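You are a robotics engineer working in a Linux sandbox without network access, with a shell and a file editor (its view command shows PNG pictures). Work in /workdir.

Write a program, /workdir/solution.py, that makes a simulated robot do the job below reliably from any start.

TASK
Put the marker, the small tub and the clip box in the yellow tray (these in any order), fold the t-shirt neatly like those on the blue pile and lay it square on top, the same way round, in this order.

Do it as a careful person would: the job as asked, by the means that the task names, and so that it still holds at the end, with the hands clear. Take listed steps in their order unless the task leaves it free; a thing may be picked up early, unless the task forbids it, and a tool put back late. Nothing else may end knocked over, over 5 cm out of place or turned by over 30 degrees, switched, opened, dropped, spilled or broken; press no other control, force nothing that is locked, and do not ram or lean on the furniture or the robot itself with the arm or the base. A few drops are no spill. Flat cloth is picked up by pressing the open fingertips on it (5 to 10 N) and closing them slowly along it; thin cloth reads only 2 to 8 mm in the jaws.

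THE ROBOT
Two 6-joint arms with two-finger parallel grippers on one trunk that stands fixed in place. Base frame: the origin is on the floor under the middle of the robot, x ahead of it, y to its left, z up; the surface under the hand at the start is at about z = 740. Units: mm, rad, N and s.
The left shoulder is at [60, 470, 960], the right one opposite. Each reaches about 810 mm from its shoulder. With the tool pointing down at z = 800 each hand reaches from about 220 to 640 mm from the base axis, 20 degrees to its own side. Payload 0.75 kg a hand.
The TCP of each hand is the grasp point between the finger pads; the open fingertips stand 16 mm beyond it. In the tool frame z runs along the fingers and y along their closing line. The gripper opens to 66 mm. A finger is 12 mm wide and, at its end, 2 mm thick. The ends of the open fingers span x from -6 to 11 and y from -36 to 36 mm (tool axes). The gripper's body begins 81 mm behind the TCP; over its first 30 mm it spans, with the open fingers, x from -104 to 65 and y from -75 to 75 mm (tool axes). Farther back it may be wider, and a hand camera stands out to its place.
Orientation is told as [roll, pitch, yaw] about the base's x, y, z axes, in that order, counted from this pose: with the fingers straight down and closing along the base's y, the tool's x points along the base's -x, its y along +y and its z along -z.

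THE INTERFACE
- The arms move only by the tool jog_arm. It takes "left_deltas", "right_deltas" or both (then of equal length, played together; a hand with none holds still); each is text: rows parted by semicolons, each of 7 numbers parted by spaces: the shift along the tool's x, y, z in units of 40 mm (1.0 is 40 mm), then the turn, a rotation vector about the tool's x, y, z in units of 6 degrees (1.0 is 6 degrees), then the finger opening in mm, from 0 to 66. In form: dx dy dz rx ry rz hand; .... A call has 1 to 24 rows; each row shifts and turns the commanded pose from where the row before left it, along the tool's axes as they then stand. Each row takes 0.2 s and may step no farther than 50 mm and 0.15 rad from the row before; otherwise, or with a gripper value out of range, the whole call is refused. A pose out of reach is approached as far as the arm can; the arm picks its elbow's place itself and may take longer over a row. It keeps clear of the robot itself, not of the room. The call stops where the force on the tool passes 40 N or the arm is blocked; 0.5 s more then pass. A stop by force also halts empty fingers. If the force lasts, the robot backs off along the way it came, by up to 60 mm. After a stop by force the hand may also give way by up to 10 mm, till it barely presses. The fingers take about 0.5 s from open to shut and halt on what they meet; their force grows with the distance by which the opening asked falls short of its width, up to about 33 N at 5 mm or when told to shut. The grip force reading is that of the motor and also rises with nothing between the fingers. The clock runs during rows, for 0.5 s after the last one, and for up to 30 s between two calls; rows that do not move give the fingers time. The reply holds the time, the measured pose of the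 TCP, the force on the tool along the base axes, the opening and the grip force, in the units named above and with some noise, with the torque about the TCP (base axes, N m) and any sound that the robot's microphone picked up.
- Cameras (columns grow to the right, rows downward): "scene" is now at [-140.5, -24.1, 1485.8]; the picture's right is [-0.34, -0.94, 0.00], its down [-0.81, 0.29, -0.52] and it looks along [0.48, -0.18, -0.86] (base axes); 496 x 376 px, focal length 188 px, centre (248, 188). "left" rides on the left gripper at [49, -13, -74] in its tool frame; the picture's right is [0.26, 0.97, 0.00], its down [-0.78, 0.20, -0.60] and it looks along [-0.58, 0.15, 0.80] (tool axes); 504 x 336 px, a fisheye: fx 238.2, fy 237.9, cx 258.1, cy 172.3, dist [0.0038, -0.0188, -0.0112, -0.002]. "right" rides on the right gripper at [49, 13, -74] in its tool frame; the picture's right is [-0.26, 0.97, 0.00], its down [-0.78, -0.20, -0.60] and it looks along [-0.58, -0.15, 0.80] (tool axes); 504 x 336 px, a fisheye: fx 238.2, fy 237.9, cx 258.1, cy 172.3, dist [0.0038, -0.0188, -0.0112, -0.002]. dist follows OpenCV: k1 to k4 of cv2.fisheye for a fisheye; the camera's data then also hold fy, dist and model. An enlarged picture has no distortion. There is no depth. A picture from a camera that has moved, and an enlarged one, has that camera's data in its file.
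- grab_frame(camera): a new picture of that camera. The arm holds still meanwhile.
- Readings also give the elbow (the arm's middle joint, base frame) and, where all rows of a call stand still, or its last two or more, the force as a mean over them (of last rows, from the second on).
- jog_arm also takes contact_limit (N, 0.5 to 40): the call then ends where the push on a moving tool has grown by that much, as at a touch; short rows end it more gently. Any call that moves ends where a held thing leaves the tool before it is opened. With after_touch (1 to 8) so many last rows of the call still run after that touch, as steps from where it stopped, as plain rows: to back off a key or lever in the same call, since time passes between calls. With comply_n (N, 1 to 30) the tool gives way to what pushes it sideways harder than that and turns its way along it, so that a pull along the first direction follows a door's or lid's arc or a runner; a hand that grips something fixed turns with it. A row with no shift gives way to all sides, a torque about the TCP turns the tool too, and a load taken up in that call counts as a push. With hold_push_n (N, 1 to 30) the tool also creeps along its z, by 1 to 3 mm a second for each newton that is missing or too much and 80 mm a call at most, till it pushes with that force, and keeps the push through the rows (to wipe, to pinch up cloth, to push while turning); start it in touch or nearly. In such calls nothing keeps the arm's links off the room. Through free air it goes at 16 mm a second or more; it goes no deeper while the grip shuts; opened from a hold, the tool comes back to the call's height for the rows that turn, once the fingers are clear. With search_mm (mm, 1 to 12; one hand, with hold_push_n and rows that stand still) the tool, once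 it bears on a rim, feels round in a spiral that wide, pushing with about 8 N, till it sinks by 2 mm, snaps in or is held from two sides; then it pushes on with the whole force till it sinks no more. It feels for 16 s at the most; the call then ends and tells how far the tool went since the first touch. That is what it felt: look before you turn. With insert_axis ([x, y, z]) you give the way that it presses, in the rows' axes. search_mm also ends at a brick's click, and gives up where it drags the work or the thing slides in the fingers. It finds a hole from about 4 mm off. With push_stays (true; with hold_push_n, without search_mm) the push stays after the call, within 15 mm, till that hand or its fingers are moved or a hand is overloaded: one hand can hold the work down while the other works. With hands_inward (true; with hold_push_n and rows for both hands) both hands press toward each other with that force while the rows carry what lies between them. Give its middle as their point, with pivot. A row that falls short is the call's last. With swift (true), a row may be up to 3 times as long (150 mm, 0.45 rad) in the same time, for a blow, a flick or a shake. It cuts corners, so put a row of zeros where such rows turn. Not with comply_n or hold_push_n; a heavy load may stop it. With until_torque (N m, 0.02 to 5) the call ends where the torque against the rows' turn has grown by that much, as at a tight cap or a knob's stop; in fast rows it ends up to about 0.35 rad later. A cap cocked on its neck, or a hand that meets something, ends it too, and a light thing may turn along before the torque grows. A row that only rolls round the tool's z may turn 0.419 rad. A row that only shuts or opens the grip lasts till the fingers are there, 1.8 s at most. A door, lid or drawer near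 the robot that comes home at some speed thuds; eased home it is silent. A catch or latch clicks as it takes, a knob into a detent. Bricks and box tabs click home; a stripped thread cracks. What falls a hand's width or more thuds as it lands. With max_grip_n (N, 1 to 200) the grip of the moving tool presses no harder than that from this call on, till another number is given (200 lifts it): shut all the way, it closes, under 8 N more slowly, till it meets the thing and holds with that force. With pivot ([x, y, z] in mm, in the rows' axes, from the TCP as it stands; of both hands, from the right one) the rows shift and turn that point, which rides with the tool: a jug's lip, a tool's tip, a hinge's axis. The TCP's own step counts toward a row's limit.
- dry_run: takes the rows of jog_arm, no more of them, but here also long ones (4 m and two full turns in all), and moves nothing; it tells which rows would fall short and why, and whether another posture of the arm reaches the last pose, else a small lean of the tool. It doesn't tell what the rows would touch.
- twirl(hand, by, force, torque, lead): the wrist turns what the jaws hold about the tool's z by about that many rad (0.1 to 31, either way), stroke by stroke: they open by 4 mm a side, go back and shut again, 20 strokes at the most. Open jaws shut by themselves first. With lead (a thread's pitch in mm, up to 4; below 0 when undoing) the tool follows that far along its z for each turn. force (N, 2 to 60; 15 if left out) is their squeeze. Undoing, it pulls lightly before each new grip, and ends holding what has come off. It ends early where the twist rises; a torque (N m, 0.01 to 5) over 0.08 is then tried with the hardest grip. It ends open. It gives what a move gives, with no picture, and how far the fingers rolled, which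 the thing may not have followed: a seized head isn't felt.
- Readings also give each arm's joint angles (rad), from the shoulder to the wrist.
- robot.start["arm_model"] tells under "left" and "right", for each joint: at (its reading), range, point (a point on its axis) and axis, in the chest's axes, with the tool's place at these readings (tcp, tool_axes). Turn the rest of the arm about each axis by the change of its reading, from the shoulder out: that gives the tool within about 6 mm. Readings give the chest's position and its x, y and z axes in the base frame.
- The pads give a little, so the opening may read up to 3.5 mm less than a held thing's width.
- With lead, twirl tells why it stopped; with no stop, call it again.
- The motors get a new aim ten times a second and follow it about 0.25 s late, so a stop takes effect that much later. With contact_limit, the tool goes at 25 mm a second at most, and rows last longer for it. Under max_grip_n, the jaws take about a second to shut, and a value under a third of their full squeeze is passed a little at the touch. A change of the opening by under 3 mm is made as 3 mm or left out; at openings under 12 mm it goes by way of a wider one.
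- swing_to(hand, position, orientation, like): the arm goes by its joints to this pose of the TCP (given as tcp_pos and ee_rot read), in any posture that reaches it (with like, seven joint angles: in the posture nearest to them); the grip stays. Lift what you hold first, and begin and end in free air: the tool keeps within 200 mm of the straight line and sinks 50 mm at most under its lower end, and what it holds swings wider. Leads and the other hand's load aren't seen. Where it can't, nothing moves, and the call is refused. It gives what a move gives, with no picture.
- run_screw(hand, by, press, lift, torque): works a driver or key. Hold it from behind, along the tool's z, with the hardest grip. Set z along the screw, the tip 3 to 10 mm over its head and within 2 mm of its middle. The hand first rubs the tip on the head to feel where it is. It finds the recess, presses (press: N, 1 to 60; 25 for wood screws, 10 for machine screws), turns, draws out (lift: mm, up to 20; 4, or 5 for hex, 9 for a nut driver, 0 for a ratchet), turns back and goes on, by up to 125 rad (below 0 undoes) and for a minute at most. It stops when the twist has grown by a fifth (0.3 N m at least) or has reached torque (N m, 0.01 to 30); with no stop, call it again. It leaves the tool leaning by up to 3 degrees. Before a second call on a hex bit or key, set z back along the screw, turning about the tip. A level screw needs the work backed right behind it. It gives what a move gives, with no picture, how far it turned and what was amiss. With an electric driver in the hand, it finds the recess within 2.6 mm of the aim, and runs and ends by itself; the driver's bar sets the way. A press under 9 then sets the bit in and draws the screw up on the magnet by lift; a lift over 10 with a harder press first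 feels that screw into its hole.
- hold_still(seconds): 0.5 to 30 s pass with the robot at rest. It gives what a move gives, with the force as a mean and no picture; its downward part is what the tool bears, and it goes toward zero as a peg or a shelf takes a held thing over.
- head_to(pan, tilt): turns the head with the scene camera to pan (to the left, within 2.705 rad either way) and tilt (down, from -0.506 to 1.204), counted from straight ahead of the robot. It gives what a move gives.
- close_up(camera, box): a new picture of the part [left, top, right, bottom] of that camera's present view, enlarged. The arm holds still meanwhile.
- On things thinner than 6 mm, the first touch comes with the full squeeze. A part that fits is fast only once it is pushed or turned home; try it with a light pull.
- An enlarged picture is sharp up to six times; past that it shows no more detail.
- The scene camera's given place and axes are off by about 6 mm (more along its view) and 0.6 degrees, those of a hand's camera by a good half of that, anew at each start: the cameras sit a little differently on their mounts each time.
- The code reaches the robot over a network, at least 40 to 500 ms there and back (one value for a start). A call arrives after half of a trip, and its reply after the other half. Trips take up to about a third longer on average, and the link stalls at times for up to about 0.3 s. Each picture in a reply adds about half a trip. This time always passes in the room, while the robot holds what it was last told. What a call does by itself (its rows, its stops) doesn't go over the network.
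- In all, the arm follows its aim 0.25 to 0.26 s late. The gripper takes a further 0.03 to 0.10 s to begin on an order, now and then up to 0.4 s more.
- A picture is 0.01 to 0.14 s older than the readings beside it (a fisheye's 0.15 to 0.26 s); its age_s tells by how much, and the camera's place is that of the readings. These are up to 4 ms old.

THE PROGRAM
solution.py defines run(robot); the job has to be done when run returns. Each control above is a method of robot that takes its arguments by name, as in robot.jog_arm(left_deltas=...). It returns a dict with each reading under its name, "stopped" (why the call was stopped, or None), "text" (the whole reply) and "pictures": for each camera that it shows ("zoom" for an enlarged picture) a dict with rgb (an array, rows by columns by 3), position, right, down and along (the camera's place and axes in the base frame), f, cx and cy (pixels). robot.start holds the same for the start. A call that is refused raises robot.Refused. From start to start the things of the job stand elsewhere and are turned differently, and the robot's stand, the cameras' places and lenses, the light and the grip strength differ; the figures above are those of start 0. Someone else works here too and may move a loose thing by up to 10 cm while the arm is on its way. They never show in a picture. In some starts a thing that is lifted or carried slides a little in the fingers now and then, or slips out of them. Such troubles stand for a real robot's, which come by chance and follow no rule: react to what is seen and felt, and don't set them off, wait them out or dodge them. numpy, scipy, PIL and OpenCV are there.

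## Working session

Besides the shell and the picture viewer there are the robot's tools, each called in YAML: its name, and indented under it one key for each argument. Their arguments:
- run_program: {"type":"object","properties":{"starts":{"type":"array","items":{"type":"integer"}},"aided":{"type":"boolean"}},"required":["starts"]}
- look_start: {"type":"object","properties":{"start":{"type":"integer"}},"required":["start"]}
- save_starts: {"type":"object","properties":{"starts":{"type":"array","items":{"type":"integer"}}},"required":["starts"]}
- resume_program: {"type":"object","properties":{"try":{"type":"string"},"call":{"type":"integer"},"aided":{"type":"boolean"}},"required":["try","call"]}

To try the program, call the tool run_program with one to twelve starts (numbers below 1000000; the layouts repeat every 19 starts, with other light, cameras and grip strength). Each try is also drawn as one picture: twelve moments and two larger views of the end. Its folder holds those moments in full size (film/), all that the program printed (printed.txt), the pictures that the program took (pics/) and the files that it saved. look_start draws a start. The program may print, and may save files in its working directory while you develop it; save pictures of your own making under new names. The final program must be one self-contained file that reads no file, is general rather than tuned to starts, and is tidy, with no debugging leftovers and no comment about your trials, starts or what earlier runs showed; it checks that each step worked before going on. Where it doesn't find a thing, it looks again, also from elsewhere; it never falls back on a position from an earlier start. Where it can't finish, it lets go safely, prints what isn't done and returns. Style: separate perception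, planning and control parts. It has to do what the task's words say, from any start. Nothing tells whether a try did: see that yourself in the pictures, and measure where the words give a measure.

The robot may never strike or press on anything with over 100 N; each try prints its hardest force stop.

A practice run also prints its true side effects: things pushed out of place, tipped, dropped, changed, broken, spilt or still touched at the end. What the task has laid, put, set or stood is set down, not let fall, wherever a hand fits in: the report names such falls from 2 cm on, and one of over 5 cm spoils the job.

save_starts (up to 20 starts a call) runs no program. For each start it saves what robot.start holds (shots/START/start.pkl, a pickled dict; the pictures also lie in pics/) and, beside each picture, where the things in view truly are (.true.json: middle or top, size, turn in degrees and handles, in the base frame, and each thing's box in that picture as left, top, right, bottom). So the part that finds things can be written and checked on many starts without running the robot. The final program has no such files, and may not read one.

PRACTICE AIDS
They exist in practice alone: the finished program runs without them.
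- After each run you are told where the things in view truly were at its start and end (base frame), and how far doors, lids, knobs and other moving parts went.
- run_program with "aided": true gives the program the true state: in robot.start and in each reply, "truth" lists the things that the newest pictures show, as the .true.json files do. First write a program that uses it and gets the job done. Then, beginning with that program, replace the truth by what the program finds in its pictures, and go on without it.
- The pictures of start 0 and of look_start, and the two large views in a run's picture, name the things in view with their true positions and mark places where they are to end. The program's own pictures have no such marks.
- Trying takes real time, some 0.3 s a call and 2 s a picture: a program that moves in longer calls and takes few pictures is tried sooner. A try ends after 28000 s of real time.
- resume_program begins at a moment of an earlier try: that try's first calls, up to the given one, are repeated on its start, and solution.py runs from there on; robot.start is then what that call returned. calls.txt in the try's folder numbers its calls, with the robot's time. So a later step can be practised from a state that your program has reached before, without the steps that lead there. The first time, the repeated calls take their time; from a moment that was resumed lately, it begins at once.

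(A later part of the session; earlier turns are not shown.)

View /workdir/tmp/b.png

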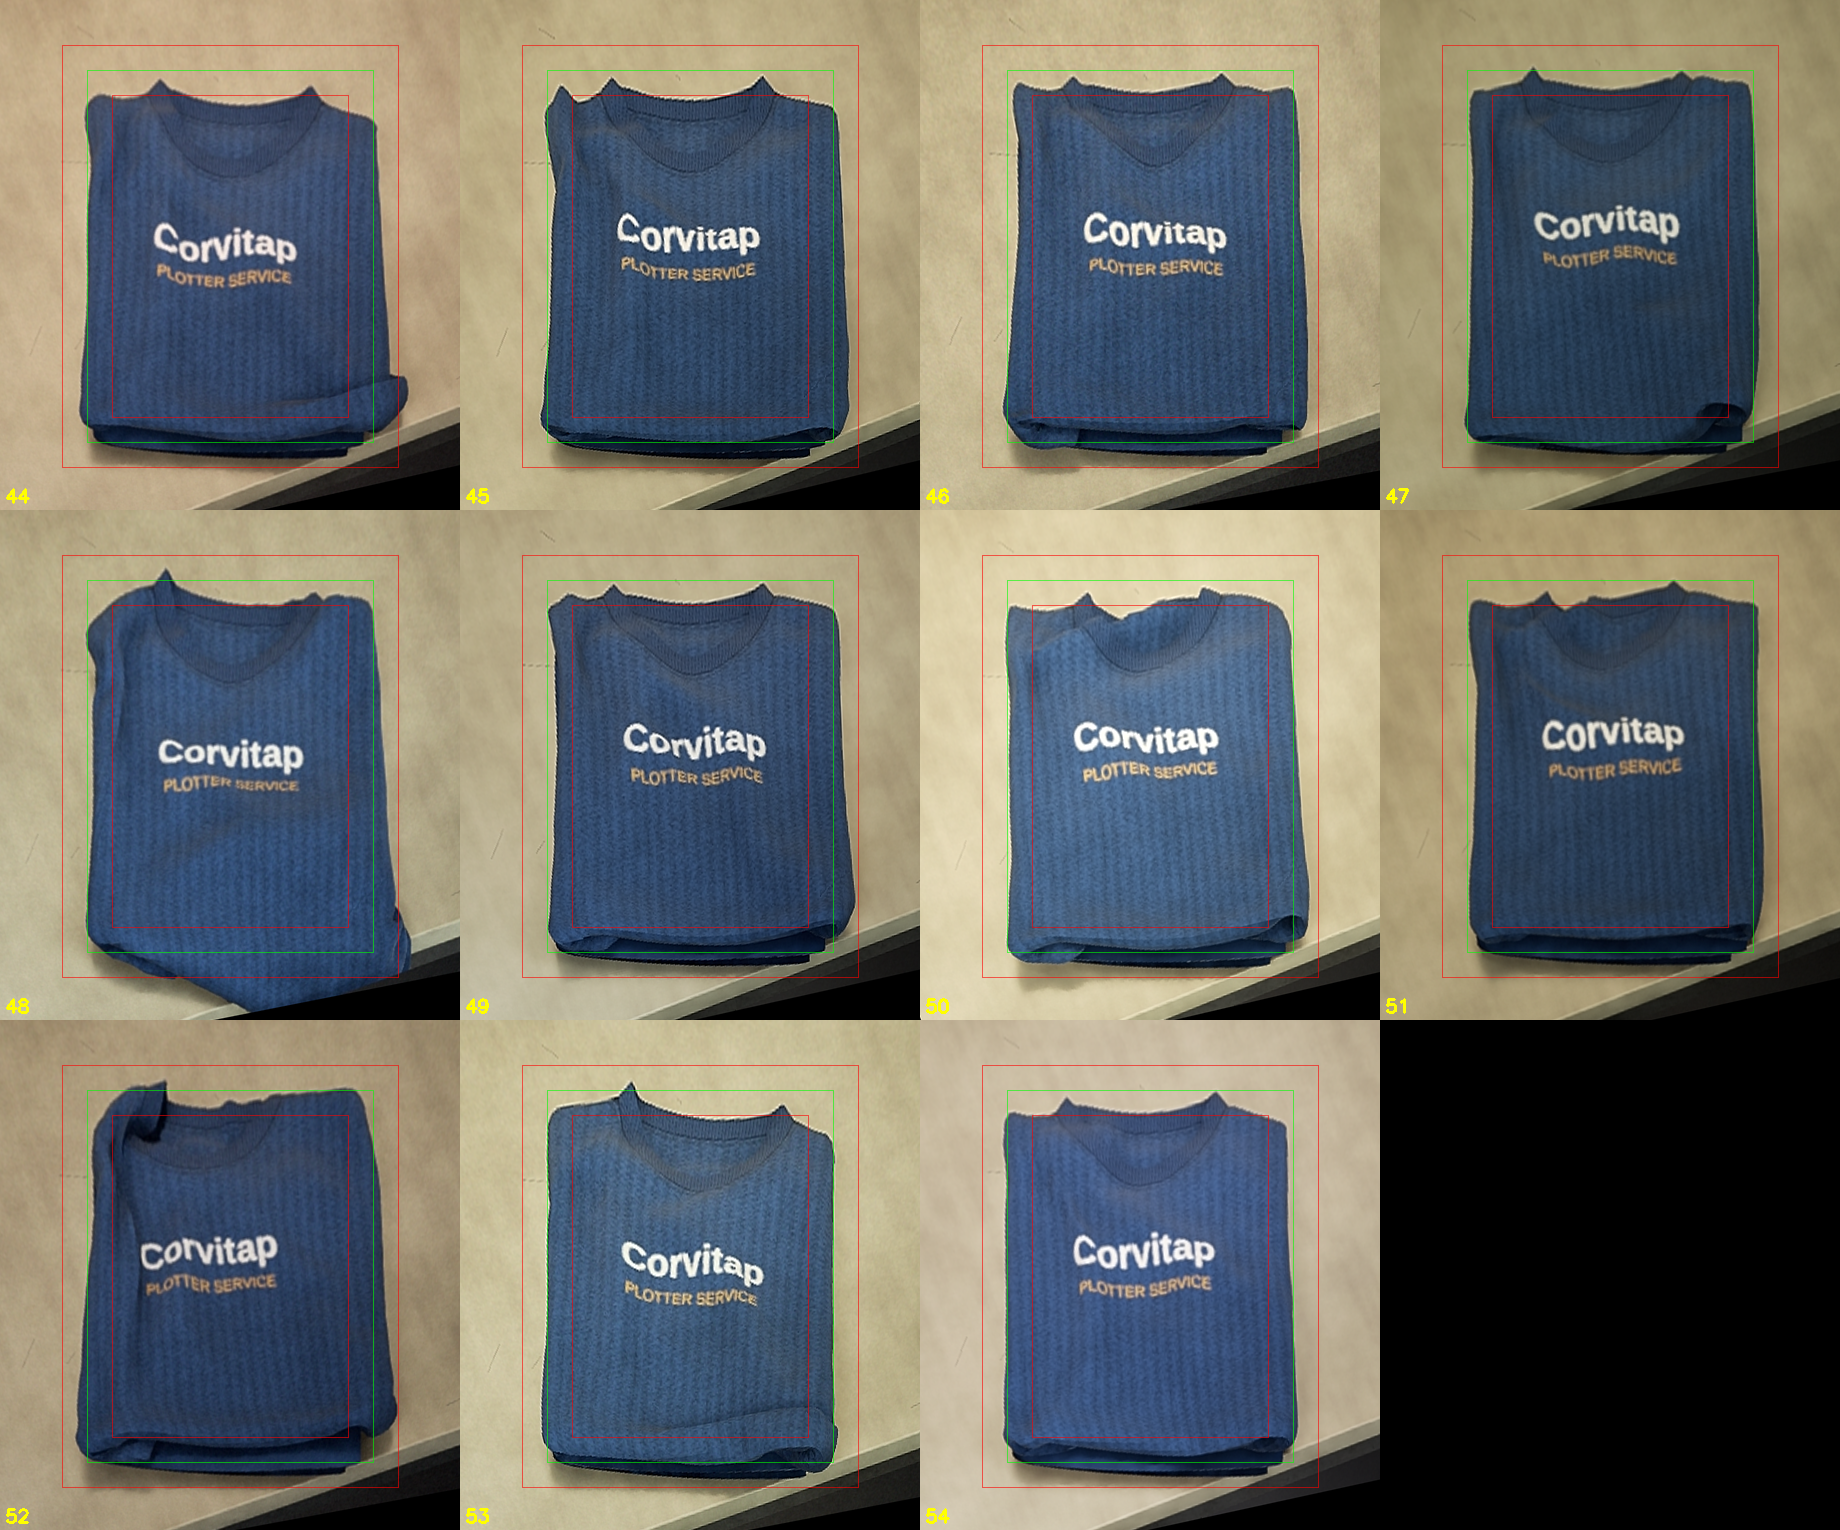

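```bash
cd /workdir; sed -n '/## Folding.shake_out/,/!! Folding/p' runs/026_start43/log.txt | head -30 | cut -c1-330; echo; grep -B12 -A6 "#90 " runs/026_start43/log.txt | cut -c1-220; python3 - <<'EOF'
import sys; sys.path.insert(0,'.')
from meas import *
ims=[];lab=[]
for s in range(44,55):
    f=glob.glob(f'runs/026_start{s}/m*_phang.png')
    a=cv2.imread(f[-1]); ims.append(cv2.resize(a,(480,int(480*a.shape[0]/a.shape[1])))); lab.append(str(s))
h=min(i.shape[0] for i in ims); ims=[i[:h] for i in ims]
for i,l in zip(ims,lab): cv2.putText(i,l,(5,20),0,.7,(0,255,255),2)
ims.append(ims[0]*0)
cv2.imwrite('tmp/b.png',np.vstack([np.hstack(ims[k:k+4]) for k in (0,4,8)]))
EOF
python3 tmp/t_fr4.py 026 >/dev/null
```

```text
## Folding.shake_out () call 144 t 154.8 real 157
## Folding.see (4) call 144 t 154.8 real 157
=> see (<<run_path>.Cloth object at 0x7fd655b9f620>, None)
## Folding.pinch ({left:H(419,-6;-41;[ 4. -4.]), right:H(320,-404;-22;[-9.  3.])}, {left:1.5, right:1.5}) call 146 t 154.8 real 159
  #147 t=158.7 r=161 n=6 {'swift': True} L[421.  -7. 862.] e[ 2. -1. 12.] a[-0. -1.  1.] F[-5.  7. -0.] w47.5 R[ 325. -403.  853.] e[5. 1. 3.] a[-0.  1.  0.] F[0. 0. 2.] w55.9 
  #148 t=159.8 r=162 n=2 {} L[420.  -9. 792.] e[ 1. -3. 17.] a[-0. -1.  0.] F[ 1. -1.  2.] w47.5 R[ 324. -402.  777.] e[4. 2. 2.] a[0. 1. 0.] F[ 1. -0.  2.] w55.9 
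  #149 t=160.7 r=165 n=1 {} L[419.  -7. 775.] e[ 0. -1.  0.] a[-0. -0.  0.] F[ 1. -1.  2.] w47.5 R[ 320. -403.  773.] e[ 0.  1. -2.] a[-0.  0. -0.] F[1. 1. 1.] w55.9 
  #150 t=161.8 r=176 n=2 {} L[420.  -7. 747.] e[ 1. -1.  5.] a[-0. -0. -0.] F[-6.  8.  9.] w47.5 R[ 321. -403.  744.] e[1. 0. 2.] a[-0. -0. -0.] F[ 0. -2.  8.] w56.2 
  #151 t=163.1 r=191 n=3 {'hold_push_n': 10, 'insert_axis': [-0.03271908280528013, 3.858380421807592e-18, 0.9994645869724647]} L[422. -11. 746.] e[ 4. -4.  4.] a[-1. -1. -0.] F[-6.  8. 10.] w47.5 R[ 321. -403.  744.] e[1. 0. 2.] a[-0. -0. -0.] F[-0. -0. 15.] w56.2 
  #152 t=169.0 r=288 n=2 {'max_grip_n': 200, 'hold_push_n': 10, 'insert_axis': [-0.03271908280528013, 3.858380421807592e-18, 0.9994645869724647]} L[424. -13. 746.] e[ 2. -2. -0.] a[-1. -1.  0.] F[ 0.  0. 14.] w6.1 R[ 321. -403.  744.] e[ 0.  0. -0.] a[ 0. -0. -1.] F[ 2.  1. 13.] w4.9 
  #153 t=170.5 r=312 n=4 {} L[417.  -1. 767.] e[ -7.  12. -33.] a[2. 1. 0.] F[ 6. -8. -2.] w5.7 R[ 313. -405.  788.] e[ -8.  -2. -11.] a[-0.  2. -0.] F[-1.  0. -4.] w4.9 
=> pinch {left:H(419,-6;-41;[ 4. -4.]), right:H(320,-404;-22;[-9.  3.])}
  #156 t=174.0 r=362 n=9 {'swift': True} L[424.  51. 868.] e[0. 0. 0.] a[0. 0. 0.] F[-3.  4. -2.] w3.0 R[ 342. -399.  950.] e[0. 0. 0.] a[0. 0. 0.] F[-1. -0.  1.] w4.6 stopped in row 4 (left hand): the arm was blocked; the commanded pose is now the measured one
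!! Folding shake_out Mishap('the hands were stopped with the t-shirt')
## Folding.shake_out () call 160 t 179.2 real 420
## Folding.see (4) call 160 t 179.2 real 420
  #161 t=180.8 r=426 n=4 {'swift': True} L[346. 470. 975.] e[  6. -10.  -5.] a[-1.  0. -1.] F[4. 1. 1.] w40.3 R[ 340. -479.  971.] e[-0.  1. -9.] a[ 0.  1. -0.] F[4. 0. 2.] w39.5 
=> see (<<run_path>.Cloth object at 0x7fd6558c2e90>, None)
## Folding.pinch ({left:H(500,40;-36;[ 9. -6.]), right:H(388,-340;8;[-0. -0.])}, {left:1.5, right:1.5}) call 163 t 180.8 real 428
  #164 t=183.8 r=430 n=5 {'swift': True} L[494.  37. 865.] e[-6. -3. 15.] a[-1. -0. -0.] F[-5.  5.  1.] w48.3 R[ 382. -342.  850.] e[-5. -2.  0.] a[-0.  0. -0.] F[-3. -3.  1.] w55.9 
  #165 t=184.9 r=434 n=2 {} L[500.  32. 796.] e[ 0. -8. 21.] a[-1. -1. -0.] F[ 1. -0.  2.] w48.3 R[ 389. -340.  777.] e[2. 0. 2.] a[ 0. -0.  0.] F[0. 0. 2.] w55.9 
  #166 t=185.8 r=443 n=1 {} L[500.  40. 774.] e[ 0. -0. -1.] a[-0. -0. -0.] F[ 1. -0.  1.] w48.3 
  #167 t=186.9 r=458 n=2 {} L[503.  39. 749.] e[ 3. -1.  7.] a[-0. -0. -0.] F[-7.  6.  9.] w48.3 R[ 391. -339.  747.] e[3. 1. 5.] a[ 0. -1. -0.] F[-2. -0. 13.] w55.5 
  #168 t=188.2 r=485 n=3 {'hold_push_n': 10, 'insert_axis': [0.09367390847203863, -9.137306213357404e-19, 0.995602931829117]} L[504.  37. 749.] e[ 4. -3.  7.] a[-1. -1. -0.] F[-7.  7. 11.] w48.3 R[ 390. -339.  747.] e[3. 1. 5.] a[ 0. -1. -0.] F[-2. -0. 14.] w55.5 
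  #169 t=190.9 r=533 n=2 {'max_grip_n': 200, 'hold_push_n': 10, 'insert_axis': [0.09367390847203863, -9.137306213357404e-19, 0.995602931829117]} L[504.  34. 751.] e[ 0. -3.  2.] a[-1. -1. -0.] F[-8.  6. 11.] w10.6 R[ 391. -339.  747.] e[ 0. -0.  0.] a[ 0. -0. -0.] F[-2. -0. 12.] w4.2 
  #170 t=192.4 r=557 n=4 {} L[495.  44. 768.] e[ -9.  10. -37.] a[ 2.  2. -0.] F[ 8. -9. -2.] w10.3 R[ 382. -342.  785.] e[ -9.  -3. -17.] a[-1.  2.  0.] F[ 1.  2. -3.] w3.8 
=> pinch {left:H(500,40;-36;[ 9. -6.]), right:H(388,-340;8;[-0. -0.])}
  #173 t=197.1 r=629 n=9 {'swift': True} L[ 487.  144. 1389.] e[  7. -34. -31.] a[ 3.  5. -3.] F[  6. -18.   7.] w9.9 R[ 488. -308. 1398.] e[  8.  30. -22.] a[-0.  4.  4.] F[ 2. 15. -2.] w3.8 
  #174 t=202.4 r=710 n=23 {} L[296. 309. 845.] e[ -4. -19.   5.] a[-2.  0.  0.] F[ -3. -22.   1.] w9.1 R[ 288. -168.  846.] e[-12.  20.   6.] a[2. 0. 2.] F[-3. 22. -0.] w4.2 
  #175 t=206.5 r=777 n=16 {} L[711. 291. 773.] e[-16. -35.  -2.] a[-0.  2. -2.] F[  2. -12.   2.] w8.4 R[ 671. -157.  763.] e[-15.  30.   3.] a[1. 1. 2.] F[ 1. 11.  0.] w3.8 

=> put_in None
## Tidying.put_in  call 79 t 85.2 real 87
## Tidying.hover (marker, F(656,101;12.2), dict_items([(Kind(name='tray', hues=(33, 58), size=(220, 150), corner=10, heights=(2, 30))) call 79 t 85.2 real 87
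  #80 t=87.9 r=88 n=5 {'swift': True} L[656. 106. 899.] e[ 0.  4. -1.] a[1. 1. 1.] F[-8.  4. -1.] w41.8 
  #81 t=89.0 r=89 n=2 {} L[658. 103. 832.] e[2. 2. 2.] a[1. 1. 0.] F[1. 0. 0.] w41.8 
  #82 t=90.1 r=90 n=2 {} L[658. 103. 831.] e[2. 2. 1.] a[0. 1. 0.] F[1. 0. 2.] w41.8 
  #84 t=91.5 r=91 n=2 {} L[658. 103. 830.] e[ 2.  2. -0.] a[1. 1. 0.] F[ 1. -1.  2.] w41.8 
=> hover Grasp(xy=array([650. ,  98.1]), yaw=np.float64(-77.76819182220294), shift=np.float64(0.0),
  #86 t=93.1 r=93 n=2 {} L[650. 100. 780.] e[1. 2. 2.] a[ 1.  1. -0.] F[ 1. -0.  2.] w41.8 
  #87 t=94.0 r=93 n=1 {} L[650.  98. 776.] e[-0. -0. -2.] a[ 0. -0. -0.] F[ 2. -2.  2.] w41.8 
  #88 t=95.0 r=94 n=2 {} L[650.  97. 751.] e[-0. -1.  7.] a[-0. -0. -0.] F[-6.  4.  7.] w42.2 
  #89 t=95.9 r=94 n=1 {} L[652.  96. 751.] e[ 2. -2.  7.] a[-0. -0.  0.] F[-15.   9.  16.] w42.2 
  #90 t=96.9 r=95 n=1 {'max_grip_n': 15} L[652.  95. 751.] e[0. 0. 0.] a[0. 0. 0.] F[ 1. -1.  0.] w38.4 stopped in row 1 (left hand): the force on the tool passed its limit at 40 N (the readings are from after the stop);
  #91 t=98.0 r=95 n=2 {} L[655.  97. 753.] e[3. 2. 2.] a[-0. -0.  0.] F[ 7. -1.  3.] w52.1 
  #92 t=99.5 r=96 n=4 {} L[641. 105. 864.] e[ -2.  -1. -16.] a[1. 2. 0.] F[ 1. -1. -4.] w52.4 
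  #93 t=101.2 r=97 n=5 {'swift': True} L[345. 476. 975.] e[ 5. -4. -5.] a[-1. -1. -1.] F[ 4.  2. -1.] w52.4 
=> put_in None
## Tidying.put_in  call 94 t 101.2 real 98
## Tidying.hover (marker, F(656,101;12.0), dict_items([(Kind(name='tray', hues=(33, 58), size=(220, 150), corner=10, heights=(2, 30))) call 94 t 101.2 real 98
```

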